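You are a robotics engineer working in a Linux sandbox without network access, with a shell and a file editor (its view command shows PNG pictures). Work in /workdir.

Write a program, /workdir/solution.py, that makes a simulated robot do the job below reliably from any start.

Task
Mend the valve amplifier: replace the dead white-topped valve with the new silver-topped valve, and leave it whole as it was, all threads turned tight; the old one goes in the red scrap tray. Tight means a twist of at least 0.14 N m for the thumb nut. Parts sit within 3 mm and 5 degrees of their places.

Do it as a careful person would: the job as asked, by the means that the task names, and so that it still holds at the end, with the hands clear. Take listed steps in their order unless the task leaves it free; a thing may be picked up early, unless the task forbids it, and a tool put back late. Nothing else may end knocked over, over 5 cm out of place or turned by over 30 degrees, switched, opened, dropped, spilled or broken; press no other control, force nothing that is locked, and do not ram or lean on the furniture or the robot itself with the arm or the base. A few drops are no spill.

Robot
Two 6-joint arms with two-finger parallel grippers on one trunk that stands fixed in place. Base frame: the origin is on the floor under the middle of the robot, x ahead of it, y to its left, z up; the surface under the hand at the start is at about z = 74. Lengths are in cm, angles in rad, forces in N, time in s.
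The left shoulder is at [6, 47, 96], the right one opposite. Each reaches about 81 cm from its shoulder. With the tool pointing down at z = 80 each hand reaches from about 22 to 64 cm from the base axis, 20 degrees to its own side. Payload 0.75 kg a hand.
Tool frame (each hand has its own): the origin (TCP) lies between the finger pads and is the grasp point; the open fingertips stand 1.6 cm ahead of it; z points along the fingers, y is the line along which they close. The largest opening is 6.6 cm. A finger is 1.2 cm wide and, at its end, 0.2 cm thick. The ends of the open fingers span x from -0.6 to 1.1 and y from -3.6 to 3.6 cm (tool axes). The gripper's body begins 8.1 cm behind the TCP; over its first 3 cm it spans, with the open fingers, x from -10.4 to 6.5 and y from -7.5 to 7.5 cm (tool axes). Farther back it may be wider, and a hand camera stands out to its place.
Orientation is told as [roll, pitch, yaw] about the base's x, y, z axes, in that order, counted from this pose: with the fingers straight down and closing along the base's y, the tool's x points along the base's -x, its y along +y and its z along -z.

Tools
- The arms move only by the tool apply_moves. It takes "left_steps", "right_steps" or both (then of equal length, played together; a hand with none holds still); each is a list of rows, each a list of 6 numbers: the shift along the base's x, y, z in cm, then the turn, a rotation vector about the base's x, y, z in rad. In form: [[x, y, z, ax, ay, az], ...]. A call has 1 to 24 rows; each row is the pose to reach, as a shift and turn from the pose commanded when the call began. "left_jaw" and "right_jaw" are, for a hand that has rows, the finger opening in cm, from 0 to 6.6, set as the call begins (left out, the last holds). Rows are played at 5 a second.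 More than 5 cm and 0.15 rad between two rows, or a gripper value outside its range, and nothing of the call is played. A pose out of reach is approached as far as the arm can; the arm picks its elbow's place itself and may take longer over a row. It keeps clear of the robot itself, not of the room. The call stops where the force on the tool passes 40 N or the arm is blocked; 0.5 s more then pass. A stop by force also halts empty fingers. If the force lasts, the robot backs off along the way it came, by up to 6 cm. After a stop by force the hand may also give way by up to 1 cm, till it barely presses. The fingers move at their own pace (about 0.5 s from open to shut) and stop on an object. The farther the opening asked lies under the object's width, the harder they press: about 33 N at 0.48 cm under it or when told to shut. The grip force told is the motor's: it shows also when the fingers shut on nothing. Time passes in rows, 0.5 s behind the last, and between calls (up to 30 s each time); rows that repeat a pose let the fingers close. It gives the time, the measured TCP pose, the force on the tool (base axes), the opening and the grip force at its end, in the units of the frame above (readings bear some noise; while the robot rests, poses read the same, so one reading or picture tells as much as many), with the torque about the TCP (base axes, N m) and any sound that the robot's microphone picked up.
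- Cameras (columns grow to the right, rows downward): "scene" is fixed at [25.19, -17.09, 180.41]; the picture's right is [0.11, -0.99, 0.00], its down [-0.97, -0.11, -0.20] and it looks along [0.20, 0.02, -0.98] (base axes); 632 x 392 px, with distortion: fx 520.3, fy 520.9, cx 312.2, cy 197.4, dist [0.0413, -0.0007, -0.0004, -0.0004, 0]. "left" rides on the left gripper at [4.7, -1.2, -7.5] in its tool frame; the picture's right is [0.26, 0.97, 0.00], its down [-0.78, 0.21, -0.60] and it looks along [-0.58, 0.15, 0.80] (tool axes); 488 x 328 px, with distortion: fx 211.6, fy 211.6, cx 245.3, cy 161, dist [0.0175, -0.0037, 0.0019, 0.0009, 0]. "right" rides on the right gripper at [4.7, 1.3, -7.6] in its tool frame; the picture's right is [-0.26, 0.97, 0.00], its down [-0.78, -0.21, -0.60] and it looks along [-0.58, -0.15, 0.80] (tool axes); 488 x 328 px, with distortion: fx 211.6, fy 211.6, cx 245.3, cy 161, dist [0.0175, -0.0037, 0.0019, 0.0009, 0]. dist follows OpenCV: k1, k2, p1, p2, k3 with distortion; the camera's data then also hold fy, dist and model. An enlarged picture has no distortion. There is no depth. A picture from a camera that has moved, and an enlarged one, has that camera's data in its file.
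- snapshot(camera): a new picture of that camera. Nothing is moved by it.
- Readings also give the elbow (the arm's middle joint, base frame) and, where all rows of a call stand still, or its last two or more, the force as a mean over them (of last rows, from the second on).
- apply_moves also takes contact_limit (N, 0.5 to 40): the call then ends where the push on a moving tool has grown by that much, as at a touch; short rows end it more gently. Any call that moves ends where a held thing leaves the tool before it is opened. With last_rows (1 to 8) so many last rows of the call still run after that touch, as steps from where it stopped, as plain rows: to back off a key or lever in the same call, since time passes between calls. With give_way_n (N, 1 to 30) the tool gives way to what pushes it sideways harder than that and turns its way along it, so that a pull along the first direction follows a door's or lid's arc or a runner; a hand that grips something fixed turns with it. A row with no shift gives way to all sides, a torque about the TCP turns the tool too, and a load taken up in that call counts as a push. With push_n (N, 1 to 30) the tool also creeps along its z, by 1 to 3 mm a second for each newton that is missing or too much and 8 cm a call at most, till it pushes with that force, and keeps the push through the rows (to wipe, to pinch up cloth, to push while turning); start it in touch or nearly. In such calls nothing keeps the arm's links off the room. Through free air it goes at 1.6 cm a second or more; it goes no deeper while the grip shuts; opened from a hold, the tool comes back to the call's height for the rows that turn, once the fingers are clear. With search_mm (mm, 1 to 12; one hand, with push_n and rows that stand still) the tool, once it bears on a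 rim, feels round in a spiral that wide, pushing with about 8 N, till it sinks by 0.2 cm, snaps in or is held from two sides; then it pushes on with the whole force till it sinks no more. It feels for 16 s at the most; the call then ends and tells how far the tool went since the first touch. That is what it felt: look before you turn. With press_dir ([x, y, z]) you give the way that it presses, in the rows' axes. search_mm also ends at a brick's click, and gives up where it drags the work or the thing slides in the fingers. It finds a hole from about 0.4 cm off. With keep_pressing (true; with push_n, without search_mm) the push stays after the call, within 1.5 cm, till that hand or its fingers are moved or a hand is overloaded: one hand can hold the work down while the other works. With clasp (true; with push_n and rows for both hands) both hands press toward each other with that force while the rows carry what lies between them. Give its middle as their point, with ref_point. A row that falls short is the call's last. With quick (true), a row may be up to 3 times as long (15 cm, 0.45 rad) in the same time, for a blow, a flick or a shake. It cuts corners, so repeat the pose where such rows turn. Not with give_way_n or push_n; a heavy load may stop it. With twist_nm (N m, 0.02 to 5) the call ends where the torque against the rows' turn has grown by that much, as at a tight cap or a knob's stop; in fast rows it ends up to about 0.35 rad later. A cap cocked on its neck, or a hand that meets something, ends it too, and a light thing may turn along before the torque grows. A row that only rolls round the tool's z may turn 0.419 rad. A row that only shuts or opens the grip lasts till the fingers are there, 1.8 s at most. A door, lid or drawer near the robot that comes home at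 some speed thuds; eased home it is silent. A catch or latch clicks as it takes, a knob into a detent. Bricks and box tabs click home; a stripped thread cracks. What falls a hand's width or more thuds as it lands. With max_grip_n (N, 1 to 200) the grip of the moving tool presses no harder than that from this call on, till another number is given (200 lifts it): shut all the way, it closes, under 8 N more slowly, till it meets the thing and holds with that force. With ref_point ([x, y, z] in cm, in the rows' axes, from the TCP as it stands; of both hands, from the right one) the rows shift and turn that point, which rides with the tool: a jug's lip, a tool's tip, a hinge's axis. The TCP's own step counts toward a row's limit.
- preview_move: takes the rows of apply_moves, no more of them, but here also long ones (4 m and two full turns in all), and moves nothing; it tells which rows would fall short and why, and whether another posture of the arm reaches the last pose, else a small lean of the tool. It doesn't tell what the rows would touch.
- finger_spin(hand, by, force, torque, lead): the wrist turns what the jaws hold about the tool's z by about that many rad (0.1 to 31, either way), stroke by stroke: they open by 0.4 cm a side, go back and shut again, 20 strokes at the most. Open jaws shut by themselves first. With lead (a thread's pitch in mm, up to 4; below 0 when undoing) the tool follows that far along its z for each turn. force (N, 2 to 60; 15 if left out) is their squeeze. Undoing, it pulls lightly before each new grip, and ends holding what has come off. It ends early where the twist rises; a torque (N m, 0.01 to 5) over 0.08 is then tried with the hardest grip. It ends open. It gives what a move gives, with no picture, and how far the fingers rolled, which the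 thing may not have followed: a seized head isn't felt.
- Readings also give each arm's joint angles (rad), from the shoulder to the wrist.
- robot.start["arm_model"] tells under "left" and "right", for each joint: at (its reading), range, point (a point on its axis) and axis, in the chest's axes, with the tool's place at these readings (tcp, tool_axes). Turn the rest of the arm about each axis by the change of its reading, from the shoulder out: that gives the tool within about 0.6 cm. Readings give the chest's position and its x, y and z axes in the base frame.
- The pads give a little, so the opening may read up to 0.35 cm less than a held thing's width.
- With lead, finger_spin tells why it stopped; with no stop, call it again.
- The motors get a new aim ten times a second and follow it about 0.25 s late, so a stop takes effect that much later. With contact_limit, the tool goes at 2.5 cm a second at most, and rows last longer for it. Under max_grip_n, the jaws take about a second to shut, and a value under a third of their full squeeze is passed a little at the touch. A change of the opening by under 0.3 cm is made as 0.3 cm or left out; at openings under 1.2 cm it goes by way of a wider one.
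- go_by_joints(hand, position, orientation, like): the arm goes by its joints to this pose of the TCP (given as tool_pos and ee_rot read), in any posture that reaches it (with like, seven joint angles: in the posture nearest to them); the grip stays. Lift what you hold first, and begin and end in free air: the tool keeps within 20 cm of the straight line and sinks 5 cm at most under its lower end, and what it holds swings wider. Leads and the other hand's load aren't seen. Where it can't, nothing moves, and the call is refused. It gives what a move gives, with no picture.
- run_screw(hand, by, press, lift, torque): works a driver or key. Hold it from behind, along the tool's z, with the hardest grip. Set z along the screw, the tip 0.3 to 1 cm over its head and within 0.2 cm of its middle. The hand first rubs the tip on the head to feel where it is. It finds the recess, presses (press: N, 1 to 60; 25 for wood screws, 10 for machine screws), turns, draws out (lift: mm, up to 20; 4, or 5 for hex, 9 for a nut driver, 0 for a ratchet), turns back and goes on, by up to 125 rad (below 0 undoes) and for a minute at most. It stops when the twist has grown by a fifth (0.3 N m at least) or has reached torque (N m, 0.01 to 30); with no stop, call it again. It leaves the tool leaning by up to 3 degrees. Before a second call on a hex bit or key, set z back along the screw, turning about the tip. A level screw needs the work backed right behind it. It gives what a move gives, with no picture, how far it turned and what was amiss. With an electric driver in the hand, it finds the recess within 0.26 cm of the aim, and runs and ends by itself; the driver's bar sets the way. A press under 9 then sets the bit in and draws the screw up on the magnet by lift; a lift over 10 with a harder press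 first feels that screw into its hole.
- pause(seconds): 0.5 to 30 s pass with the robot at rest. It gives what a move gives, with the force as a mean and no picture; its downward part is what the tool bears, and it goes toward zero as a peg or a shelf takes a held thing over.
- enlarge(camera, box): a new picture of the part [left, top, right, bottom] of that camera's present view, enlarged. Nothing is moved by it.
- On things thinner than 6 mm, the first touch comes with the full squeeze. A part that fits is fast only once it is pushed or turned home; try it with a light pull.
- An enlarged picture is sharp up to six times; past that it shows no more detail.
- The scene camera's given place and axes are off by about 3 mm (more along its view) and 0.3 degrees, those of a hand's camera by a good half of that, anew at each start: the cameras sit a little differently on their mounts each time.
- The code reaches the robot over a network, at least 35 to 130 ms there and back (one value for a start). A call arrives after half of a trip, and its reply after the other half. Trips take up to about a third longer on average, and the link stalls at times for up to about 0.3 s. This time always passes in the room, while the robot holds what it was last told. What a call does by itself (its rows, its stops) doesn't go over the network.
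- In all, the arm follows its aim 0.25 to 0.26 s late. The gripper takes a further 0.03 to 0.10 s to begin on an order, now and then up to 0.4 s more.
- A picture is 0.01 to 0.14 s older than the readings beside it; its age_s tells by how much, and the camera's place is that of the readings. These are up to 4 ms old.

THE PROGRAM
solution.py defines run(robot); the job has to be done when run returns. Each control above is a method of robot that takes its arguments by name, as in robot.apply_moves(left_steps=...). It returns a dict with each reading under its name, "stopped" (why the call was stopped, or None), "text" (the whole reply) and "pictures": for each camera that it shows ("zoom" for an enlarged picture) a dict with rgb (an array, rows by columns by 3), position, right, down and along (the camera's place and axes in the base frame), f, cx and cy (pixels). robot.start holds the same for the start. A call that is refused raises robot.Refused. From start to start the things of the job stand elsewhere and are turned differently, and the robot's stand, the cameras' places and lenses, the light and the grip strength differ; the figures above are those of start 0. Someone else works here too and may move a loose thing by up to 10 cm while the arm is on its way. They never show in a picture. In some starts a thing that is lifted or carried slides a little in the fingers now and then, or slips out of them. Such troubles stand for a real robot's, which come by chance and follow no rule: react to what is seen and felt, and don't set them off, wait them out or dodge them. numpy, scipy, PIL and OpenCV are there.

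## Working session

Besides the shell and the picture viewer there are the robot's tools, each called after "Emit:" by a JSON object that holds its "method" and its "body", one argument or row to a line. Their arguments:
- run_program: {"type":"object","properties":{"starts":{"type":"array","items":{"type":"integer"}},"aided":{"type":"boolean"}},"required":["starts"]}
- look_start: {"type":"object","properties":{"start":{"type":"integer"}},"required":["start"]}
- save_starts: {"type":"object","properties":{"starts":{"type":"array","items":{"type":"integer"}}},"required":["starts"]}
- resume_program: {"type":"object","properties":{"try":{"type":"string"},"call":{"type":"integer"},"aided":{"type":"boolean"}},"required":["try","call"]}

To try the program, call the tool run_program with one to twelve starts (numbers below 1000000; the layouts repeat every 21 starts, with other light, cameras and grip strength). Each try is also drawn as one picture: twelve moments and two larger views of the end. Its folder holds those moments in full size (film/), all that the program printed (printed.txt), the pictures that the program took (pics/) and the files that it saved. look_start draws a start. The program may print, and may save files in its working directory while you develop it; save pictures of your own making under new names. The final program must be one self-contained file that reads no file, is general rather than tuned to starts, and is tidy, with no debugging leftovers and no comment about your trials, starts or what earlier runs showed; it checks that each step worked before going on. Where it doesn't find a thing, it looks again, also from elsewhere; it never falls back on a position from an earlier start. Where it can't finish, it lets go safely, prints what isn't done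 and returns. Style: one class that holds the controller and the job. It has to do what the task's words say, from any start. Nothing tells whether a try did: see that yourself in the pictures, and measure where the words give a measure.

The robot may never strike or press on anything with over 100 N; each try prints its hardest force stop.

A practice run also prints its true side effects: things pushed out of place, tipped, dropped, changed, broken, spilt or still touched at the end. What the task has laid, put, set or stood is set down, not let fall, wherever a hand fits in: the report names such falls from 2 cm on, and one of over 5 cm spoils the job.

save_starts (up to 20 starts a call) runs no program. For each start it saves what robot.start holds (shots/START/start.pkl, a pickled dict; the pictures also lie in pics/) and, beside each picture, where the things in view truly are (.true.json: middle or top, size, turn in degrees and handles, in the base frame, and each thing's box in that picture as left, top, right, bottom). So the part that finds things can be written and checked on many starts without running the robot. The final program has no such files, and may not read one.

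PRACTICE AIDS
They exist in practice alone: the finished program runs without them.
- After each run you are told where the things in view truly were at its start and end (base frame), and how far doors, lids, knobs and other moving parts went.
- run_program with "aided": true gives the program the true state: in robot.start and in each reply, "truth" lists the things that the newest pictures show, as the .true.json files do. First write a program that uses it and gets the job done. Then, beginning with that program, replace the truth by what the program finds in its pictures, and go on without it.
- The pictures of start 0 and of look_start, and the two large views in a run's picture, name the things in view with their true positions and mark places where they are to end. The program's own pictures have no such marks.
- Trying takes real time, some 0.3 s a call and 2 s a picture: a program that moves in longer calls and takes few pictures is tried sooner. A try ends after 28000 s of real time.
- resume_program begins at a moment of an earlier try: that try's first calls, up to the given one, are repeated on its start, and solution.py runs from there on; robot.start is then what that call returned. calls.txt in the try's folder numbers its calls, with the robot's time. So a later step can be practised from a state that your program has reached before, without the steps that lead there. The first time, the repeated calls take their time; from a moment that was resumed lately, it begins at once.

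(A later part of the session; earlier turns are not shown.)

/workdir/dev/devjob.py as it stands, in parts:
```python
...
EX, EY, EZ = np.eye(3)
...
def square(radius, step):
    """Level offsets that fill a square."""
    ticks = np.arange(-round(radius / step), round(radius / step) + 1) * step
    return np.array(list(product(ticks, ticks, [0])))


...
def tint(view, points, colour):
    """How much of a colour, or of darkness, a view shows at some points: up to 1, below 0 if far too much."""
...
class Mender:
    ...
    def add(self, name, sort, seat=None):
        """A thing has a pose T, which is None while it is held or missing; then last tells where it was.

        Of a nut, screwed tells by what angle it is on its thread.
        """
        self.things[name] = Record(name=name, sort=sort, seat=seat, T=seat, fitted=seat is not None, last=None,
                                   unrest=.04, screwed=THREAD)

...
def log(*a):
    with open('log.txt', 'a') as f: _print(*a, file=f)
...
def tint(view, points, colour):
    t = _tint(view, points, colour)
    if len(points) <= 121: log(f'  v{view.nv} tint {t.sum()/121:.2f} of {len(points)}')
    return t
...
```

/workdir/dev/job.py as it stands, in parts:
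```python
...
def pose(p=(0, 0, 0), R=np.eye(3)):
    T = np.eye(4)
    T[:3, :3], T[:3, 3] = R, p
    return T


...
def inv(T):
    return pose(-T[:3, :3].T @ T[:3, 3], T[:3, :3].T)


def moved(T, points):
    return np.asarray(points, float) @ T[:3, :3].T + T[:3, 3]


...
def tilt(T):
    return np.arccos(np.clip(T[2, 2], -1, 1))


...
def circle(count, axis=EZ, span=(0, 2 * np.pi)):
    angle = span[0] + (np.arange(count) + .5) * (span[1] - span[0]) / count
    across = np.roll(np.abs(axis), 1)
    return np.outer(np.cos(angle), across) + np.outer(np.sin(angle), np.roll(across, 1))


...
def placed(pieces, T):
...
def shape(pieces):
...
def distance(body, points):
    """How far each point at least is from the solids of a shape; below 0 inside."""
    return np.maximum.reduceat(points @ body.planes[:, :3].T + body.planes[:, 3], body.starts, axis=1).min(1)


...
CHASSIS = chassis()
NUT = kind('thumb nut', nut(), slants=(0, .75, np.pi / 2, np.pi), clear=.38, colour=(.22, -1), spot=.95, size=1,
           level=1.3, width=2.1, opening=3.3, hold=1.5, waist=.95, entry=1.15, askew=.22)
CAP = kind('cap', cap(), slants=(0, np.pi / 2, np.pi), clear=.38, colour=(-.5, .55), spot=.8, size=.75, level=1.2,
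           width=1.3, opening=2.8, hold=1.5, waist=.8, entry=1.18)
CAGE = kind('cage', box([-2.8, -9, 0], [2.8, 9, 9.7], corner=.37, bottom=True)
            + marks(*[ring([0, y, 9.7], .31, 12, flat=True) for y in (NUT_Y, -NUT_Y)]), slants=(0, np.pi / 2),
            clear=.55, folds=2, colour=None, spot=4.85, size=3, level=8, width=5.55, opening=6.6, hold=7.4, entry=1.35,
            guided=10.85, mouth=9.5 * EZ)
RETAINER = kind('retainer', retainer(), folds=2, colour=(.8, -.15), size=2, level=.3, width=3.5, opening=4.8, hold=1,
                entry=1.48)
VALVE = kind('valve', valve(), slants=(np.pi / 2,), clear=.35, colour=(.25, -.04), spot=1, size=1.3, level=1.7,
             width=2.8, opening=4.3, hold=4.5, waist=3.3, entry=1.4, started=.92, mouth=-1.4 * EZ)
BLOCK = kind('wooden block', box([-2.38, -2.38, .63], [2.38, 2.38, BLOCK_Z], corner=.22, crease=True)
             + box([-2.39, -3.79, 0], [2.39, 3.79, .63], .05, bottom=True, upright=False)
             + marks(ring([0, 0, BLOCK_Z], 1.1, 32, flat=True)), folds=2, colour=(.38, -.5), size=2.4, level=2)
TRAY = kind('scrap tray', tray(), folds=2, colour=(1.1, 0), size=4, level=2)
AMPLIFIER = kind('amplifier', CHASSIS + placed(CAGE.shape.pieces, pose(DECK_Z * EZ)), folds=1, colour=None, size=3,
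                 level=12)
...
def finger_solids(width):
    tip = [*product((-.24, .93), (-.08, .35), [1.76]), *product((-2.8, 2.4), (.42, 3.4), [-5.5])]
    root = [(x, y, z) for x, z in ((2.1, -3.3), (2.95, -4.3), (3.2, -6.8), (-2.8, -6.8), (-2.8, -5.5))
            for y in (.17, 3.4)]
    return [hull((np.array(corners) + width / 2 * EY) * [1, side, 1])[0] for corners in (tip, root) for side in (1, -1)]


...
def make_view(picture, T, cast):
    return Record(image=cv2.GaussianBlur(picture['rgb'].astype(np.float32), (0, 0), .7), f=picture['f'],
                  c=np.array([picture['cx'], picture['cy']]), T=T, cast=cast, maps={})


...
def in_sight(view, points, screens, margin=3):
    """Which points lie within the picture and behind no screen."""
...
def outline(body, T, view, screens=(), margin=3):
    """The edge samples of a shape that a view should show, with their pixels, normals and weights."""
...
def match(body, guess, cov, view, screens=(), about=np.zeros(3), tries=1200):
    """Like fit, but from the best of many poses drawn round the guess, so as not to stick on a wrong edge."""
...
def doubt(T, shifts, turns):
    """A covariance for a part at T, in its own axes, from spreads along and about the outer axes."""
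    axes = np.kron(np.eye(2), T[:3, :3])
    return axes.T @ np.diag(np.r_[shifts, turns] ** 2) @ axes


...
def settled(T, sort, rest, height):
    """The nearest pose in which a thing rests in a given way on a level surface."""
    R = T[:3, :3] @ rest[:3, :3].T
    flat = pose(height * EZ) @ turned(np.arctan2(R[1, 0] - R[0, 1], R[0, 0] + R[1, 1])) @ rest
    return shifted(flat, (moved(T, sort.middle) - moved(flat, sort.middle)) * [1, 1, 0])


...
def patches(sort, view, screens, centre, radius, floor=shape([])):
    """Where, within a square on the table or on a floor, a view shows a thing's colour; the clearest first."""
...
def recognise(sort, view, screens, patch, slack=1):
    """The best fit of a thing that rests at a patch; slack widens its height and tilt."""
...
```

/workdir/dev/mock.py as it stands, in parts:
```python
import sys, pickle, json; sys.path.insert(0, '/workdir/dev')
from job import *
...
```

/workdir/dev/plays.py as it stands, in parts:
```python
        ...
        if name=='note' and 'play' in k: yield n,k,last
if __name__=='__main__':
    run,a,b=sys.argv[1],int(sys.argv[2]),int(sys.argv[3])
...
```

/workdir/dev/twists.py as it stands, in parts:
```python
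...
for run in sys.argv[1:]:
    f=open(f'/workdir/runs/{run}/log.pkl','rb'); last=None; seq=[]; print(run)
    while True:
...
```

View /tmp/sheet.png

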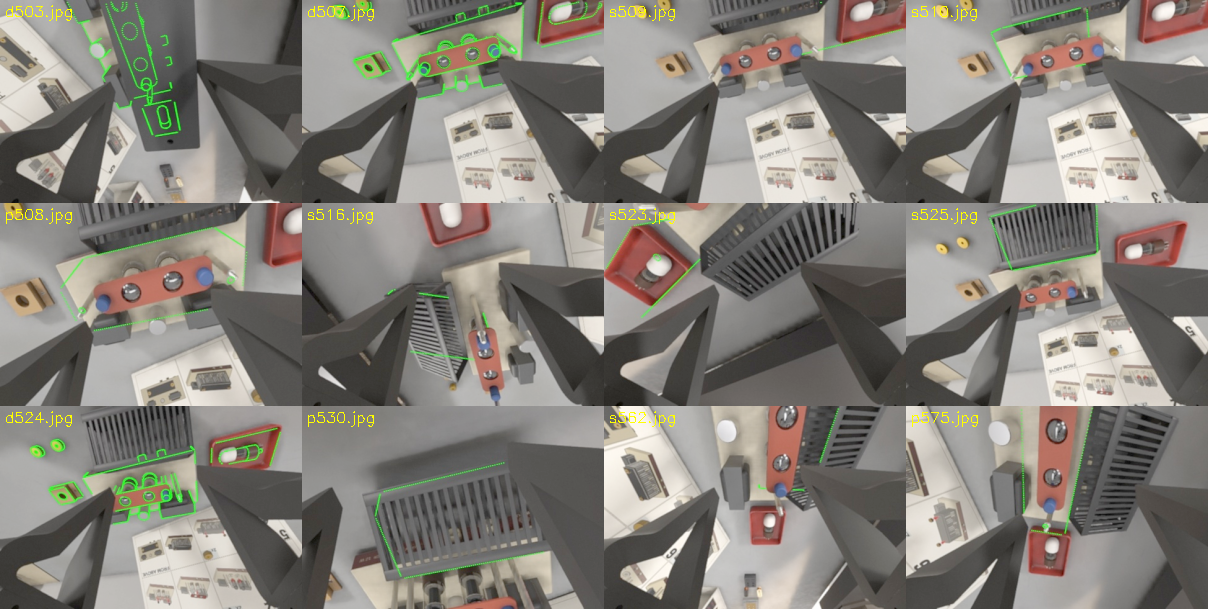

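```bash
cd /workdir && cat runs/*/log.txt | grep -E "spot cage" | grep -v BAD | awk '{print $4}' | sort -n | awk '{a[NR]=$1} END {print NR; for (i=1;i<=25;i++) printf "%s ", a[i]; print a[int(NR/2)]}'; grep -E "spot cage 0.[45]" runs/0[3-7]*/log.txt | cut -c1-150 | head -30; cat runs/*/log.txt | grep -E "recognise amplifier" | awk '{print $4}' | sort -n | head -5; cat src/e_control.py
```

```text
334
0.38 0.38 0.39 0.49 0.50 0.58 0.64 0.65 0.65 0.67 0.67 0.71 0.71 0.71 0.71 0.71 0.72 0.72 0.72 0.72 0.72 0.72 0.72 0.72 0.73 0.82
runs/066_start177/log.txt:  v4 spot cage 0.49 n124 [-16.97   2.01   0.08] by [0.03 0.01 0.08] [ 0.1 -0.  -0.3] 
0.56
0.72
0.73
0.73
0.74
# ------------------------------------------------------------------------------------------------- robot
# A Kalman filter holds, for each arm, its joints' zero errors, their bending under weight, its shoulder's
# place and what is left over in the present posture, and last the amplifier's place and heading.

TABLE, BODY_X, COLUMN, NEAR_X, FAR_X = 74 * EZ, 12, 13, 24, 63
ARM_DOUBT = np.array([.012, .025, .03, .03, .04, .03, 0, .015, .015, .02, .03, 0, .4, .4, .3])
POSTURE_DOUBT = np.array([.003, .004, .005, .008, .008, .01])
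COMPLIANCE = np.array([11, 3, 3, 13, 13, 0]) * 1e-5
ROLL, HOVER, OVER = np.eye(6)[5], .6, pose(9.7 * EZ, rot(np.pi * EY))
STROKE, THREAD, LEAD, TIGHT, TOUCH = 2.88, 38., .0127, .14, 12


class Trouble(Exception):
    """A step did not go as it should."""


class Mender:
    def __init__(self, robot):
        self.robot, self.now = robot, robot.start
        self.state = np.zeros(46)
        self.cov = np.diag(np.r_[ARM_DOUBT, POSTURE_DOUBT, ARM_DOUBT, POSTURE_DOUBT, np.zeros(4)] ** 2)
        self.right, self.left = self.new_hand('right', 1), self.new_hand('left', -1)
        self.hands = self.right, self.left
        self.things, self.dead = {}, None
        self.add('cage', CAGE, pose(DECK_Z * EZ))
        self.add('retainer', RETAINER, pose(RETAINER_Z * EZ))
        for name, side in ('right', -1), ('left', 1):
            self.add(name + ' nut', NUT, pose([0, side * NUT_Y, NUT_Z]))
            self.add(name + ' cap', CAP, pose([0, side * CAP_Y, CAP_Z]))
            self.add(name + ' valve', VALVE, pose([0, side * VALVE_Y, SOCKET_Z]))
        for name, sort in ('block', BLOCK), ('tray', TRAY), ('new valve', VALVE):
            self.add(name, sort)

    def add(self, name, sort, seat=None):
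        """A thing has a pose T, which is None while it is held or missing; then last tells where it was.

        Of a nut, screwed tells by what angle it is on its thread.
        """
        self.things[name] = Record(name=name, sort=sort, seat=seat, T=seat, fitted=seat is not None, last=None,
                                   unrest=.04, screwed=THREAD)

    def holder(self, thing):
        return next((hand for hand in self.hands if hand.held is thing), None)

    def by_top(self, thing):
        """Whether a thing is a valve that is held from above."""
        return thing.sort is VALVE and self.right.held is thing and tilt(self.right.grip) > 2.6

    def new_hand(self, name, side):
        picture = self.now['pictures'][name]
        read = pose(self.now[name + '_tool_pos'],
                    Rotation.from_euler('xyz', self.now[name + '_ee_rot']).as_matrix() @ DOWN)
        return Record(name=name, side=side, slot=0 if side > 0 else 21,
                      shoulder=SHOULDER * [1, side, 1] + self.now['chest position'],
                      mount=inv(read) @ camera_pose(picture), f=picture['f'], cast=colour_cast(picture['rgb']),
                      c=np.array([picture['cx'], picture['cy']]), size=np.array(picture['rgb'].shape[1::-1]),
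                      command=None, way=np.zeros(6), adrift=True, held=None, taken=None, grip=None, balked=[])

    # ------------------------------------------------------------------------------- where the hands are

    def joints(self, hand):
        return np.delete(self.now[hand.name + '_joint angles'], 2)

    def width(self, hand):
        return self.now[hand.name + '_grip_width']

    def bench(self, state=None):
        """The bench frame in the robot's base frame."""
        state = self.state if state is None else state
        return pose(TABLE + state[42:45]) @ turned(state[45])

    def errors(self, hand, q, state):
        """An arm's shoulder in the bench frame, and how far its joints truly are from their readings q."""
        own = state[hand.slot:hand.slot + 21]
        return (inv(self.bench(state)) @ pose(hand.shoulder + own[12:15]),
                own[:6] + own[6:12] * burden(q, hand.side) + own[15:])

    def where(self, hand, q=None, state=None):
        """The tool's true pose in the bench frame."""
        q = self.joints(hand) if q is None else q
        shoulder, bend = self.errors(hand, q, self.state if state is None else state)
        return shoulder @ forward(q + bend, hand.side)[0]

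    def solve(self, hand, goal):
        """The joint readings with which the tool is truly at goal."""
        q = self.joints(hand)
        for _ in range(3):
            shoulder, bend = self.errors(hand, q, self.state)
            q = inverse(inv(shoulder) @ goal, hand.side, LOWEST[2] + .02 + bend[2]) - bend
        return q

    def forget_posture(self, hand, turn):
        """Let the errors that belong to one posture fade, after the joints have turned so far."""
        keep, fresh, span = np.ones(46), np.zeros(46), slice(hand.slot + 15, hand.slot + 21)
        keep[span], fresh[span] = np.exp(-turn / .5), POSTURE_DOUBT ** 2
        self.state = self.state * keep
        self.cov = self.cov * np.outer(keep, keep) + np.diag(fresh * (1 - keep ** 2))

    # -------------------------------------------------------------------------------------------- moving

    def act(self, control, **arguments):
        before = [self.joints(hand) for hand in self.hands]
        self.now = getattr(self.robot, control)(**arguments)
        for hand, q in zip(self.hands, before):
            self.forget_posture(hand, norm(self.joints(hand) - q))
            if self.now['stopped']:
                self.lose_command(hand)

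    def lose_command(self, hand):
        """After a stop the commanded poses of both hands are the measured ones."""
        hand.command, hand.way, hand.adrift = self.joints(hand), np.zeros(6), True

    def eased(self, hand):
        """The command with which an arm stays as it is; aimed past its friction, it would creep on."""
        if not (hand.adrift or hand.way.any()):
            return hand.command
        q, hand.way = self.joints(hand), np.zeros(6)
        return q + lag(q, hand.side, 0)

    def anchor(self, hand):
        """Command the pose that a hand is in, so that later rows count from a known command."""
        command = self.eased(hand)
        T = forward(command, hand.side)[0]
        self.act('go_by_joints', hand=hand.name, position=list(T[:3, 3] + hand.shoulder),
                 orientation=list(Rotation.from_matrix(T[:3, :3] @ DOWN).as_euler('xyz')),
                 like=list(np.insert(command, 2, 0)))
        if not self.now['stopped']:
            hand.command, hand.adrift = command, False

    def play(self, hand, commands, jaw=None):
        """Send joint commands as rows, split where they are too long."""
        rows, last = [], hand.command
        for command in commands:
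            step = gap(forward(command, hand.side)[0], forward(last, hand.side)[0])
            rolls_only = np.allclose(command[:5], last[:5])
            parts = abs(command[5] - last[5]) / .4 if rolls_only else max(norm(step[:3]) / 4.5, norm(step[3:]) / .135)
            rows += list(np.linspace(last, command, int(parts) + 2)[1:])
            last = command
        options = {} if jaw is None else {hand.name + '_jaw': jaw}
        for first in range(0, len(rows), 24):
            batch, origin = rows[first:first + 24], forward(hand.command, hand.side)[0]
            options[hand.name + '_steps'] = [list(gap(forward(row, hand.side)[0], origin)) for row in batch]
            self.act('apply_moves', **options)
            hand.command = batch[-1]
            if self.now['stopped'] or 'out of reach' in self.now['text']:
                self.lose_command(hand)
                if self.now['stopped'] or np.abs(hand.command - batch[-1]).max() > .1:
                    raise Trouble(f'the {hand.name} arm was stopped ({self.now["stopped"] or "out of reach"})')

    def follow(self, hand, path, jaw=None):
        """Take the joints along a path of readings, allowing for weight and friction."""
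        commands, last = [], self.joints(hand)
        for q in path:
            moving = np.abs(q - last) > .0012
            hand.way, last = np.where(moving, np.sign(q - last), hand.way), np.where(moving, q, last)
            commands.append(q + lag(q, hand.side, hand.way))
        self.play(hand, commands, jaw)

    def inch(self, hand, change, rows=2):
        """Turn some joints a little, while friction keeps the others exactly where they are."""
        q, moving = self.joints(hand), np.abs(change) > .0008
        way = np.where(moving, np.sign(change), hand.way)
        command = hand.command + lag(q, hand.side, way) - lag(q, hand.side, hand.way)
        hand.way = way
        self.play(hand, np.linspace(command, command + change * moving, rows + 1)[1:])

    def straight(self, hand, start, goal, pace):
        step = gap(goal, start)
        count = int(max(norm(step[:3]) / pace, norm(step[3:]) / min(.11, .06 * pace))) + 1
        return [self.solve(hand, shifted(start, step * (k + 1) / count)) for k in range(count)]

    def glide(self, hand, goal, pace=1.):
        """Move in a straight line, by pace cm a row."""
        path = self.straight(hand, self.where(hand), goal, pace)
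        if not (within_range(path, .07) and np.abs(np.diff([self.joints(hand)] + path, axis=0)).max() < 1):
            raise Trouble(f'the {hand.name} arm cannot go straight there')
        self.follow(hand, path)

    def rise(self, hand, height, pace=1.5):
        self.glide(hand, shifted(self.where(hand), height * EZ), pace)

    def set_jaw(self, hand, opening):
        self.play(hand, [self.eased(hand)] * 2, jaw=opening)

    def roll(self, hand, angle):
        """Turn the last joint by an angle."""
        self.play(hand, [hand.command + ROLL * angle])

    # ------------------------------------------------------------------------------------------ planning

    def scene(self, without=None, small=True):
        """The shape of all that is known to stand on the bench, or of all but the small round parts."""
        return shape(CHASSIS + [piece for thing in self.things.values()
                                if thing.T is not None and thing is not without and (small or thing.sort.folds)
                                for piece in placed(thing.sort.shape.pieces, thing.T)])

    def other_hand(self, hand):
        other = self.left if hand is self.right else self.right
        body = [solid(*corners)[0] for corners in HAND_BOXES]
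        return placed(finger_solids(self.width(other)) + body, self.where(other))

    def clearance(self, points, T, scene):
        """The room to spare round some points of a hand at T; there is none at the robot's own body."""
        spots, room = moved(T, points[:, :3]), points[:, 3]
        under, (x, y, _) = (spots[:, 2] - room).min() + .3, moved(self.bench(), spots).T
        if under < 0 or x.min() < BODY_X or np.hypot(x - SHOULDER[0], np.abs(y) + SHOULDER[1]).min() < COLUMN:
            return -1
        return min(under, (distance(scene, spots) - room).min())

    def swings(self, hand, start, goal):
        """Paths of the joints between two poses: with the tool going straight, and with each joint turning evenly."""
        first, last = self.joints(hand) if start is None else self.solve(hand, start), self.solve(hand, goal)
        ends = [self.where(hand, q)[:3, 3] for q in (first, last)]
        arc = np.linspace(first, last, int(max(norm(ends[1] - ends[0]) / 3, np.abs(last - first).max() / .12)) + 2)
        yield [pose(place, self.where(hand, q)[:3, :3]) for place, q in zip(np.linspace(*ends, len(arc)), arc)], arc
        yield [self.where(hand, q) for q in arc], arc

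    def travel(self, hand, goal, jaw=None):
        """Go to a pose by a short way over whatever stands in between, and with a load by the lowest one.

        If the other hand is close by to begin with, it is enough to get no closer.
        """
        if hand.adrift:
            self.anchor(hand)
        jaw = None if hand.held else jaw
        here, points = self.where(hand), hand_points(max(self.width(hand), jaw or 0))
        scene, other = self.scene(), shape(self.other_hand(hand))
        if hand.held:
            load = hand.held.sort.points
            points = np.vstack([points, np.c_[moved(hand.grip, load[:, :3]), load[:, 3]]])

        def apart(T):
            return (distance(other, moved(T, points[:, :3])) - points[:, 3]).min()

        least = min(1.4, apart(here) - .3)
        rises = (np.arange(0, max(1, 35 - T[2, 3]), 2.5) for T in (here, goal))
        heights, care = np.array([here[2, 3], goal[2, 3]]), 3 * bool(hand.held)
        for first, last in sorted(product(*rises), key=lambda rise: norm(rise) + care * max(heights + rise)):
            up, over = shifted(here, first * EZ), shifted(goal, last * EZ)
            for poses, arc in self.swings(hand, up if first else None, over):
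                if all(self.clearance(points, T, scene) > 1.4 and apart(T) > least for T in poses):
                    swing = [self.solve(hand, T) for T in poses[1:]]
                    path = self.straight(hand, here, up, 2.5) * bool(first) + swing
                    path += (swing[-1:] + self.straight(hand, over, goal, 2)) * bool(last)
                    if within_range(path, .07) and np.abs(swing - arc[1:]).max() < .6:
                        return self.follow(hand, path, jaw=jaw)
        raise Trouble(f'the {hand.name} arm has no free way')

    def effort(self, hand, T, opening, scene, lift=0., askew=.02):
        """How awkward it is to work at T and to go straight up from there; infinite if it cannot be done.

        Poses in which the hand has already had trouble count as awkward, so that it tries another way.
        """
        points, ahead = hand_points(opening), moved(self.bench() @ T, HAND_BODY)[:, 0]
        if ahead.min() < BODY_X + 2 or self.clearance(points, T, scene) < 0:
            return np.inf
        path = [self.solve(hand, shifted(T, height * EZ)) for height in (0, lift, lift + 4)]
        if not within_range(path, .04) or np.abs(path[2] - path[0]).max() > 1:
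            return np.inf
        poses = [self.where(hand, q) for q in path]
        leaning = max(norm(gap(P, T)[3:]) for P in poses[:2])
        room = -1 if leaning > askew else min(self.clearance(points, P, scene) for P in poses)
        margins = (HIGHEST - path[0])[[1, 2, 4]]
        cramped = max(0, .8 - room) + np.maximum([.1, .3, .1] - margins, 0) @ [20, 4, 20] + .1 * abs(path[0][5])
        troubles = sum(norm(gap(T, P) * [1, 1, .2, 12, 12, 12]) < 3 for P in hand.balked)
        return np.inf if room < 0 else 20 * leaning + cramped + .3 * max(0, ahead.max() - FAR_X) + 1.5 * troubles

    def plan(self, thing, grips, goals, hands):
        """The easiest hand, grip and goal for a thing, of grips and goals given with their own costs.

        A round thing arrives turned about its axis as suits the grip. Where the fingers reach below a thing,
        it is let go a little above its goal.
        """
        sort, scene, best = thing.sort, self.scene(without=thing), Record(cost=np.inf)

        def effort(hand, T, grip, give):
            short = lacking(T @ grip, sort.opening) * bool(give)
            return np.inf if short > give else short + self.effort(
                hand, shifted(T @ grip, short * EZ), sort.opening, scene, sort.guided * (T[2, 3] > 2), sort.askew)

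        holder, goals = self.holder(thing), sorted(goals, key=lambda goal: goal[0])
        takes = [(cost + 3 * (hand is self.left), hand, grip) for hand in hands for cost, grip in grips]
        if holder:
            takes = [(0, holder, inv(holder.grip)) for _, grip in grips if abs(tilt(grip) - tilt(holder.grip)) < .3][:1]
        for so_far, hand, grip in sorted(takes, key=lambda take: take[0]):
            if not holder and so_far < best.cost:
                so_far += effort(hand, thing.T, grip, 0)
            spin = turned(0 if sort.folds else wrapped(np.arctan2(grip[0, 1], grip[1, 1]), np.pi))
            for cost, goal in takewhile(lambda goal: so_far + goal[0] < best.cost - .1, goals):
                cost += so_far + effort(hand, goal @ spin, grip, 1)
                if cost < best.cost:
                    best = Record(cost=cost, hand=hand, grip=grip, goal=goal @ spin)
        return best

    def parking(self, thing, spot):
        """Free places on the table for a thing, each with a cost for lying off a spot or its mirror image.

        A long part stays the way round that it is on the amplifier, and may have to go farther for room.
        """
        sort, scene, places = thing.sort, self.scene(without=thing), []
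        radius, yaws = (20, [0]) if sort.folds else (8, headings(8))
        for step, side, yaw in product(square(radius, 4), (1, -1), yaws):
            T = pose(([*spot, 0] + step) * [1, side, 1]) @ turned(yaw) @ sort.rests[0]
            points = moved(T, sort.points[:, :3])
            if distance(scene, points).min() > 3 and moved(self.bench(), points)[:, 0].min() > NEAR_X:
                places.append((.3 * norm(step) + (side < 0), T))
        return places

    def in_front(self, x, y, z, yaw=0., lean=0.):
        """A pose of the tool given in the robot's base frame, leaning the way that its camera looks."""
        return inv(self.bench()) @ pose([x, y, z]) @ grip_pose(0, yaw, -lean)

    def stand_by(self, hand):
        self.travel(hand, self.in_front(27, -40 * hand.side, 104, .3 * hand.side), jaw=6.6)
```

```bash
cd /workdir && cat > /tmp/re.py <<'E'
import sys, pickle, os, time
sys.path.insert(0, '/workdir/dev'); os.chdir('/tmp')
exec(open('/workdir/dev/job.py').read())
np.set_printoptions(precision=2, suppress=True, linewidth=200)
SORTS = {k.name: k for k in (NUT, CAP, CAGE, RETAINER, VALVE, BLOCK, TRAY, AMPLIFIER)}
def notes(run):
    f = open(f'/workdir/runs/{run}/log.pkl', 'rb'); out = {}; truth = None
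    while True:
        try: n, name, k, r = pickle.load(f)
        except EOFError: return out
        if name == 'enlarge': truth = r.get('truth')
        if name == 'note' and 'view' in k: out[k['nv']] = dict(k, truth=truth)
        if name == 'note' and 'Tfit' in k: out[k['nv']]['Tfit'] = k['Tfit']
def load(run, N, nv):
    k = N[nv]; rgb = cv2.imread(f'/workdir/runs/{run}/v{nv:03d}.png')[:, :, ::-1]
    T = k.get('Tfit', k['T'])
    v = make_view({'rgb': rgb, 'f': k['f'], 'cx': k['c'][0], 'cy': k['c'][1]}, T, k['cast']); v.rgb = rgb
    tool = T @ inv(k['mount'])
    def scene(small=True): return shape(CHASSIS + [p for n, (s, P, _) in k['things'].items() if P is not None and n != 'cage' and (small or SORTS[s].folds) for p in placed(SORTS[s].shape.pieces, P)])
    return v, [(shape(finger_solids(k['w'])), tool)], scene, k
def draw(view, items, colours=((0, 255, 0), (255, 0, 255), (0, 255, 255))):
    im = np.ascontiguousarray(view.rgb[:, :, ::-1]).copy()
    for (body, T, screens), c in zip(items, colours):
        for u in outline(body, T, view, screens).pixels: cv2.circle(im, (int(u[0] * 8), int(u[1] * 8)), 6, c, -1, cv2.LINE_AA, 3)
    return im
if __name__ == '__main__':
    run = sys.argv[1]; N = notes(run); sort = CAGE
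    os.makedirs('/workdir/runs/../tmpv', exist_ok=True)
    for nv in map(int, sys.argv[2:]):
        view, own, scene, k = load(run, N, nv); screens = own + [(scene(), pose())]
        tr = [(np.array(t['centre']) - k['bench'][:3, 3], t.get('tilt')) for t in k['truth'] or [] if 'cage' in t['name']]
        print('view', nv, tr)
        for j, patch in enumerate(patches(sort, view, screens, np.array([-3., 0]), 16, scene(False))[:4]):
            t0 = time.time(); found = recognise(sort, view, screens, patch)
            if found.support < 30: print('  ', patch, 'weak'); continue
            score, T = found.score, settled(found.T, sort, found.rest, patch[2] - sort.level)
            free = match(sort.shape, T, doubt(T, [.8, .8, 1.2], [.15, .15, .1]), view, screens, sort.middle, tries=4000)
            if free.score > score + .08: score, T = free.score, free.T
            pts = moved(T, sort.points[:, :3])
            print('  ', patch, f'{found.score:.2f} n{found.support:.0f} free {free.score:.2f} n{free.support:.0f}', moved(T, sort.middle), f'tilt {np.degrees(tilt(T)):.0f} seen {in_sight(view, pts, own).mean():.2f} {in_sight(view, pts, screens).mean():.2f} room {distance(scene(), pts).min():.1f} low {pts[:, 2].min():.1f} {time.time() - t0:.1f}s')
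            cv2.imwrite(f'/workdir/tmpv/r{nv}_{j}.jpg', draw(view, [(sort.shape, T, screens)]))
E
mv /tmp/re.py /tmp/rec.py
sed -i 's/slants=(0, np.pi \/ 2),$/slants=(0, np.pi \/ 2, .45, -.45, 1.12, -1.12),/' src/c_models.py; grep -n "1.12" src/c_models.py; bash dev/build.sh; cd /tmp && python3 /tmp/rec.py 084_start164 503 507 515 520 524 531 536 543 546 552 555 561 565 568
```

```text
96:            + marks(*[ring([0, y, 9.7], .31, 12, flat=True) for y in (NUT_Y, -NUT_Y)]), slants=(0, np.pi / 2, .45, -.45, 1.12, -1.12),
view 503 [(array([-3.78, -0.12, 17.31]), 9)]
   [-3.75 15.75  8.  ] weak
   [-18.75   1.5    8.  ] weak
view 507 [(array([-9.28,  3.28,  4.81]), 116)]
   [-1.5 13.5  8. ] 0.61 n49 free 0.61 n50 [-1.09 13.95  4.85] tilt 0 seen 0.73 0.31 room -1.8 low 0.0 1.6s
   [-5.25 -1.5   8.  ] 0.53 n61 free 0.49 n38 [ 2.02 -1.95  4.63] tilt 64 seen 1.00 0.39 room -1.8 low -0.0 1.5s
   [ -1.5  -15.75   8.  ] 0.43 n56 free 0.43 n57 [ 1.66 -8.81  4.63] tilt 64 seen 0.93 0.56 room -1.8 low -0.0 1.6s
   [ 2.25 -5.25 11.8 ] 0.50 n129 free 0.55 n100 [-0.05 -2.97  9.39] tilt 26 seen 0.98 0.73 room -0.7 low 3.8 1.7s
view 515 [(array([-9.18,  3.6 ,  4.8 ]), 116)]
   [-4.5 10.5  8. ] 0.61 n47 free 0.62 n48 [-8.04  5.43  4.85] tilt 0 seen 0.60 0.28 room -1.8 low 0.0 2.3s
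   [ 3.75  0.75 11.8 ] 0.60 n81 free 0.59 n79 [3.79 4.62 8.43] tilt 64 seen 0.56 0.43 room -0.5 low 3.8 1.7s
view 520 [(array([-9.28,  3.44,  4.8 ]), 116)]
   [-9.    6.75  8.  ] 0.62 n119 free 0.63 n119 [-8.64  6.52  4.63] tilt 64 seen 0.76 0.76 room 0.4 low -0.0 2.3s
view 524 [(array([-9.28,  3.45,  4.8 ]), 116)]
   [-9.  6.  8.] 0.76 n62 free 0.76 n62 [-8.52  2.98  4.63] tilt 64 seen 0.85 0.85 room 0.1 low -0.0 2.5s
   [-4.5  15.75  8.  ] 0.62 n62 free 0.64 n67 [-4.92  7.05  5.59] tilt 26 seen 0.73 0.48 room -1.9 low -0.0 1.6s
   [ -3.   -14.25   8.  ] 0.51 n42 free 0.56 n10 [ 1.36 -8.12  4.63] tilt 64 seen 0.73 0.40 room -1.8 low -0.0 1.8s
   [ 2.25  7.5  11.8 ] 0.58 n93 free 0.61 n97 [0.45 2.24 8.43] tilt 64 seen 0.89 0.66 room -1.2 low 3.8 1.8s
view 531 [(array([-9.49,  3.45,  4.77]), 116)]
   [-12.     3.75   8.  ] 0.65 n61 free 0.63 n68 [-8.91  2.83  4.63] tilt 64 seen 0.74 0.74 room 0.4 low -0.0 2.5s
   [-3.   7.5 11.8] 0.57 n53 free 0.61 n45 [2.15 5.27 9.39] tilt 26 seen 0.73 0.52 room -0.3 low 3.8 1.5s
view 536 [(array([-9.39,  3.4 ,  4.78]), 116)]
   [-7.5 -3.   8. ] 0.78 n66 free 0.78 n66 [-8.88  2.92  4.63] tilt 64 seen 0.80 0.80 room 0.3 low -0.0 2.3s
   [-6.  6.  8.] 0.78 n66 free 0.78 n66 [-8.88  2.92  4.63] tilt 64 seen 0.80 0.80 room 0.3 low -0.0 1.7s
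   [ 3.   1.5 11.8] 0.57 n107 free 0.61 n112 [ 1.96 -3.59  8.43] tilt 64 seen 0.93 0.66 room -1.2 low 3.8 1.9s
   [ 3.  -9.  11.8] 0.56 n120 free 0.56 n120 [-0.77 -3.46  8.65] tilt 0 seen 0.86 0.52 room -0.0 low 3.8 2.0s
view 543 [(array([-9.43,  3.43,  4.79]), 116)]
   [-12.75   6.75   8.  ] 0.63 n89 free 0.64 n78 [-9.02  2.82  4.63] tilt 64 seen 0.88 0.88 room 0.4 low -0.0 2.9s
   [ -6.75 -14.25   8.  ] 0.30 n54 free 0.33 n55 [-3.78 -6.8   2.8 ] tilt 90 seen 0.64 0.53 room -1.8 low 0.0 1.8s
view 546 [(array([-9.41,  3.41,  4.79]), 116)]
   [-9.    5.25  8.  ] 0.72 n54 free 0.76 n69 [-8.48  3.05  4.63] tilt 64 seen 0.81 0.81 room 0.1 low -0.0 2.3s
   [-4.5  15.75  8.  ] 0.60 n45 free 0.74 n40 [ 4.63 22.53  3.  ] tilt 97 seen 0.43 0.30 room 0.0 low -0.7 1.3s
   [ -3.   -15.75   8.  ] 0.50 n41 free 0.52 n32 [  1.14 -10.38   4.63] tilt 64 seen 0.72 0.38 room -1.8 low -0.0 1.8s
   [ 2.25  6.75 11.8 ] 0.55 n114 free 0.69 n115 [-2.61  2.01 10.22] tilt 20 seen 0.73 0.56 room -0.6 low 3.2 1.7s
view 552 [(array([-9.57,  3.42,  4.81]), 116)]
   [-12.     8.25   8.  ] 0.56 n68 free 0.59 n77 [-11.72   6.63   5.59] tilt 26 seen 0.45 0.45 room 3.8 low -0.0 1.9s
   [-18.75   1.5    8.  ] 0.54 n76 free 0.55 n93 [-11.8    4.56   5.59] tilt 26 seen 0.68 0.68 room 3.8 low -0.0 2.0s
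   [-12.    -3.75   8.  ] 0.70 n73 free 0.71 n72 [-7.25  3.13  4.63] tilt 64 seen 0.66 0.65 room -0.2 low -0.0 1.9s
view 555 [(array([-9.53,  3.4 ,  4.82]), 116)]
   [-9.    6.75  8.  ] 0.76 n90 free 0.77 n91 [-8.69  3.02  4.63] tilt 64 seen 0.83 0.83 room 0.3 low -0.0 2.4s
   [-4.5  15.75  8.  ] 0.53 n72 free 0.45 n30 [-0.15  8.86  5.59] tilt 26 seen 0.77 0.35 room -1.8 low -0.0 1.4s
   [ -3.75 -15.75   8.  ] 0.55 n40 free 0.53 n47 [  1.12 -10.36   4.63] tilt 64 seen 0.72 0.38 room -1.8 low -0.0 1.8s
   [ 2.25  6.75 11.8 ] 0.56 n113 free 0.70 n116 [-2.57  2.13 10.31] tilt 23 seen 0.73 0.56 room -0.5 low 3.3 1.8s
view 561 [(array([-9.4 ,  3.5 ,  4.79]), 116)]
   [-5.25  0.    8.  ] 0.70 n41 free 0.71 n41 [-1.53 -1.01  5.59] tilt 26 seen 0.52 0.14 room -1.9 low -0.0 1.8s
   [ 1.5 10.5 11.8] 0.50 n131 free 0.57 n81 [1.93 5.77 8.65] tilt 0 seen 0.93 0.62 room -0.7 low 3.8 1.8s
view 565 [(array([-9.51,  3.52,  4.79]), 116)]
   [-12.   3.   8.] 0.61 n109 free 0.65 n105 [-8.97  2.85  4.63] tilt 64 seen 0.80 0.80 room 0.4 low -0.0 2.8s
view 568 [(array([-9.58,  3.38,  4.79]), 116)]
   [-5.25 -0.75  8.  ] 0.54 n61 free 0.53 n45 [ 2.05 -1.87  4.63] tilt 64 seen 1.00 0.39 room -1.8 low -0.0 2.2s
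   [-1.5 13.5  8. ] 0.58 n53 free 0.60 n58 [-2.56 15.05  5.59] tilt 26 seen 0.64 0.39 room -1.9 low -0.0 1.2s
   [ -1.5  -15.75   8.  ] 0.44 n57 free 0.43 n59 [ 1.66 -8.75  4.63] tilt 64 seen 0.93 0.55 room -1.8 low -0.0 1.7s
   [-10.5  -15.75   8.  ] 0.40 n70 free 0.41 n72 [-8.98 -8.64  2.8 ] tilt 90 seen 0.56 0.45 room -0.4 low 0.0 1.6s
```

```bash
cd /tmp && python3 - <<'E'
s=open('/tmp/rec.py').read()
s=s.replace("""            print('  ', patch, f'{found""","""            inner = moved(T, .2 * sort.middle + .8 * sort.points[:, :3]); dk = tint(view, inner[in_sight(view, inner, screens)], None).sum() / len(inner)
            face = moved(T @ inv(found.rest), square(.5 * sort.size, .1 * sort.size) + sort.level * EZ); ft = tint(view, face[in_sight(view, face, screens)], None).sum() / len(face)
            if score > .55: print(f'   dark {dk:.2f} face {ft:.2f}', f'{found""").replace("print('  ', patch, 'weak'); ","")
open('/tmp/rec.py','w').write(s)
E
python3 /tmp/rec.py 084_start164 507 515 520 524 531 536 543 546 552 555 561 565 568 | cut -c1-130; python3 /tmp/rec.py 085_start164 503 507 | cut -c1-130;  python3 /tmp/rec.py 083_start164 503 506 512 513| cut -c1-130
```

```text
view 507 [(array([-9.28,  3.28,  4.81]), 116)]
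   dark 0.21 face 0.76 0.61 n49 free 0.61 n50 [-1.09 13.95  4.85] tilt 0 seen 0.73 0.31 room -1.8 low 0.0 1.9s
view 515 [(array([-9.18,  3.6 ,  4.8 ]), 116)]
   dark 0.13 face 0.35 0.61 n47 free 0.62 n48 [-8.04  5.43  4.85] tilt 0 seen 0.60 0.28 room -1.8 low 0.0 2.3s
   dark 0.13 face 0.06 0.60 n81 free 0.59 n79 [3.79 4.62 8.43] tilt 64 seen 0.56 0.43 room -0.5 low 3.8 1.6s
view 520 [(array([-9.28,  3.44,  4.8 ]), 116)]
   dark 0.40 face 0.71 0.62 n119 free 0.63 n119 [-8.64  6.52  4.63] tilt 64 seen 0.76 0.76 room 0.4 low -0.0 2.4s
view 524 [(array([-9.28,  3.45,  4.8 ]), 116)]
   dark 0.72 face 0.84 0.76 n62 free 0.76 n62 [-8.52  2.98  4.63] tilt 64 seen 0.85 0.85 room 0.1 low -0.0 2.4s
   dark 0.49 face 0.50 0.62 n62 free 0.64 n67 [-4.92  7.05  5.59] tilt 26 seen 0.73 0.48 room -1.9 low -0.0 1.5s
   dark 0.29 face 0.33 0.58 n93 free 0.61 n97 [0.45 2.24 8.43] tilt 64 seen 0.89 0.66 room -1.2 low 3.8 1.7s
view 531 [(array([-9.49,  3.45,  4.77]), 116)]
   dark 0.31 face 0.49 0.65 n61 free 0.63 n68 [-8.91  2.83  4.63] tilt 64 seen 0.74 0.74 room 0.4 low -0.0 2.4s
   dark 0.04 face 0.09 0.57 n53 free 0.61 n45 [2.15 5.27 9.39] tilt 26 seen 0.73 0.52 room -0.3 low 3.8 1.5s
view 536 [(array([-9.39,  3.4 ,  4.78]), 116)]
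   dark 0.75 face 0.56 0.78 n66 free 0.78 n66 [-8.88  2.92  4.63] tilt 64 seen 0.80 0.80 room 0.3 low -0.0 2.3s
   dark 0.75 face 0.56 0.78 n66 free 0.78 n66 [-8.88  2.92  4.63] tilt 64 seen 0.80 0.80 room 0.3 low -0.0 1.6s
   dark 0.18 face 0.19 0.57 n107 free 0.61 n112 [ 1.96 -3.59  8.43] tilt 64 seen 0.93 0.66 room -1.2 low 3.8 1.8s
   dark 0.07 face 0.41 0.56 n120 free 0.56 n120 [-0.77 -3.46  8.65] tilt 0 seen 0.86 0.52 room -0.0 low 3.8 1.9s
view 543 [(array([-9.43,  3.43,  4.79]), 116)]
   dark 0.40 face 0.28 0.63 n89 free 0.64 n78 [-9.02  2.82  4.63] tilt 64 seen 0.88 0.88 room 0.4 low -0.0 2.9s
view 546 [(array([-9.41,  3.41,  4.79]), 116)]
   dark 0.71 face 0.87 0.72 n54 free 0.76 n69 [-8.48  3.05  4.63] tilt 64 seen 0.81 0.81 room 0.1 low -0.0 2.4s
   dark 0.23 face 0.00 0.60 n45 free 0.74 n40 [ 4.63 22.53  3.  ] tilt 97 seen 0.43 0.30 room 0.0 low -0.7 1.4s
   dark 0.11 face 0.37 0.55 n114 free 0.69 n115 [-2.61  2.01 10.22] tilt 20 seen 0.73 0.56 room -0.6 low 3.2 1.9s
view 552 [(array([-9.57,  3.42,  4.81]), 116)]
   dark 0.23 face 0.66 0.56 n68 free 0.59 n77 [-11.72   6.63   5.59] tilt 26 seen 0.45 0.45 room 3.8 low -0.0 2.1s
   dark 0.31 face 0.00 0.70 n73 free 0.71 n72 [-7.25  3.13  4.63] tilt 64 seen 0.66 0.65 room -0.2 low -0.0 2.1s
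view 555 [(array([-9.53,  3.4 ,  4.82]), 116)]
   dark 0.67 face 0.86 0.76 n90 free 0.77 n91 [-8.69  3.02  4.63] tilt 64 seen 0.83 0.83 room 0.3 low -0.0 2.4s
   dark 0.12 face 0.37 0.56 n113 free 0.70 n116 [-2.57  2.13 10.31] tilt 23 seen 0.73 0.56 room -0.5 low 3.3 1.7s
view 561 [(array([-9.4 ,  3.5 ,  4.79]), 116)]
   dark 0.11 face 0.09 0.70 n41 free 0.71 n41 [-1.53 -1.01  5.59] tilt 26 seen 0.52 0.14 room -1.9 low -0.0 1.9s
view 565 [(array([-9.51,  3.52,  4.79]), 116)]
   dark 0.51 face 0.70 0.61 n109 free 0.65 n105 [-8.97  2.85  4.63] tilt 64 seen 0.80 0.80 room 0.4 low -0.0 2.7s
view 568 [(array([-9.58,  3.38,  4.79]), 116)]
   dark 0.30 face 0.57 0.58 n53 free 0.60 n58 [-2.56 15.05  5.59] tilt 26 seen 0.64 0.39 room -1.9 low -0.0 1.4s
view 503 [(array([-8.08, -2.82,  5.01]), 0)]
view 507 [(array([-8.2 , -2.67,  5.01]), 0)]
   dark 0.78 face 0.78 0.81 n114 free 0.81 n114 [-7.76 -3.26  4.85] tilt 0 seen 0.99 0.99 room 0.1 low 0.0 2.5s
   dark 0.18 face 0.37 0.54 n118 free 0.74 n101 [-1.59  0.94 10.29] tilt 32 seen 0.76 0.52 room -1.0 low 2.8 1.8s
   dark 0.18 face 0.41 0.59 n111 free 0.74 n98 [-1.77 -1.21  9.73] tilt 27 seen 0.77 0.52 room -1.6 low 2.2 1.8s
view 503 [(array([-14.28,   1.58,   2.91]), 90)]
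   dark 0.45 face 0.91 0.79 n64 free 0.80 n63 [-13.96   1.19   2.8 ] tilt 90 seen 0.45 0.45 room 1.0 low 0.0 2.4s
   dark 0.30 face 0.36 0.64 n74 free 0.70 n76 [-1.46  8.36  8.65] tilt 0 seen 1.00 0.81 room -0.0 low 3.8 1.8s
   dark 0.20 face 0.09 0.64 n91 free 0.69 n103 [-1.44  6.2   8.65] tilt 0 seen 1.00 0.79 room -0.5 low 3.8 1.9s
view 506 [(array([-14.37,   1.85,   2.91]), 90)]
   dark 0.60 face 0.84 0.78 n52 free 0.78 n52 [-13.85   1.25   2.8 ] tilt 90 seen 0.72 0.72 room 0.9 low 0.0 2.7s
view 512 [(array([-18.02,   8.72,   5.08]), 0)]
   dark 0.53 face 0.52 0.72 n125 free 0.73 n125 [-17.74   8.34   4.85] tilt 0 seen 0.93 0.93 room 7.7 low 0.0 3.0s
   dark 0.18 face 0.03 0.55 n81 free 0.54 n77 [-12.18   2.87   5.59] tilt 26 seen 0.62 0.62 room 2.4 low -0.0 2.6s
   dark 0.12 face 0.31 0.62 n69 free 0.68 n67 [-3.17  5.32  8.43] tilt 64 seen 0.93 0.64 room -0.4 low 3.8 2.4s
view 513 [(array([-18.02,   8.72,   5.08]), 0)]
   dark 0.56 face 0.55 0.72 n125 free 0.72 n125 [-17.62   8.35   4.85] tilt 0 seen 0.93 0.93 room 7.5 low 0.0 3.3s
   dark 0.19 face 0.03 0.55 n82 free 0.55 n82 [-12.14   2.94   5.59] tilt 26 seen 0.63 0.63 room 2.3 low -0.0 2.3s
   dark 0.13 face 0.30 0.63 n69 free 0.68 n68 [-3.17  5.26  8.43] tilt 64 seen 0.93 0.65 room -0.4 low 3.8 2.4s
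```

```bash
cd /tmp && cat > /tmp/dk.py <<'E'
from rec import *
import glob
seen=set()
for d in sorted(glob.glob('/workdir/runs/*/log.pkl')):
    run = d.split('/')[-2]; st = run.split('start')[1]
    if st in seen: continue
    try: N = notes(run)
    except Exception as e: continue
    vals = []
    for nv, k in N.items():
        if 'things' not in k or 'mount' not in k or 'cast' not in k: continue
        P = k['things']['cage'][1]
        if P is None or P[2, 3] > 1 or k['f'] > 230 or k['held']: continue
        if not os.path.exists(f'/workdir/runs/{run}/v{nv:03d}.png'): continue
        view, own, scene, k = load(run, N, nv); screens = own + [(scene(), pose())]
        inner = moved(P, .2 * CAGE.middle + .8 * CAGE.points[:, :3]); s = in_sight(view, inner, screens)
        if s.mean() > .7: vals.append((round(tint(view, inner[s], None).sum() / len(inner), 2), round(s.mean(), 1)))
        if len(vals) > 5: break
    if vals: seen.add(st); print(run, [f'{a:.2f}/{b}' for a, b in vals])
E
timeout 550 python3 /tmp/dk.py
```

```text
Traceback (most recent call last):
  File "/tmp/dk.py", line 12, in <module>
    P = k['things']['cage'][1]
        ~~~~~~~~~~~^^^^^^^^
KeyError: 'cage'
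```

```bash
cd /tmp && sed -i "s/if 'things' not in k or/if 'cage' not in k.get('things', {}) or/" dk.py && timeout 550 python3 /tmp/dk.py
```

```text
034_start64 ['0.67/0.8']
034_start69 ['0.84/0.9', '0.59/0.8', '0.83/0.9', '0.60/0.8', '0.84/0.9', '0.58/0.8']
034_start70 ['0.58/0.8']
034_start71 ['0.36/0.7', '0.33/0.7']
034_start72 ['0.62/0.8']
034_start74 ['0.48/0.7']
035_start91 ['0.31/0.7', '0.30/0.7', '0.60/0.8']
036_start87 ['0.65/1.0']
043_start106 ['0.64/0.8']
043_start112 ['0.36/0.7', '0.35/0.7', '0.62/0.8']
043_start116 ['0.35/0.7', '0.36/0.7', '0.55/0.7']
044_start117 ['0.59/1.0', '0.63/1.0']
044_start118 ['0.29/0.7', '0.29/0.7']
044_start120 ['0.41/0.7', '0.40/0.7']
044_start122 ['0.30/0.7', '0.31/0.7']
044_start137 ['0.36/0.7', '0.37/0.7']
045_start139 ['0.49/0.7']
045_start148 ['0.54/0.7']
052_start156 ['0.40/0.7', '0.40/0.7']
052_start158 ['0.60/0.7']
052_start160 ['0.62/0.7']
052_start165 ['0.26/0.7', '0.27/0.7']
066_start177 ['0.64/0.7', '0.64/0.7']
082_start164 ['0.47/0.9']
```

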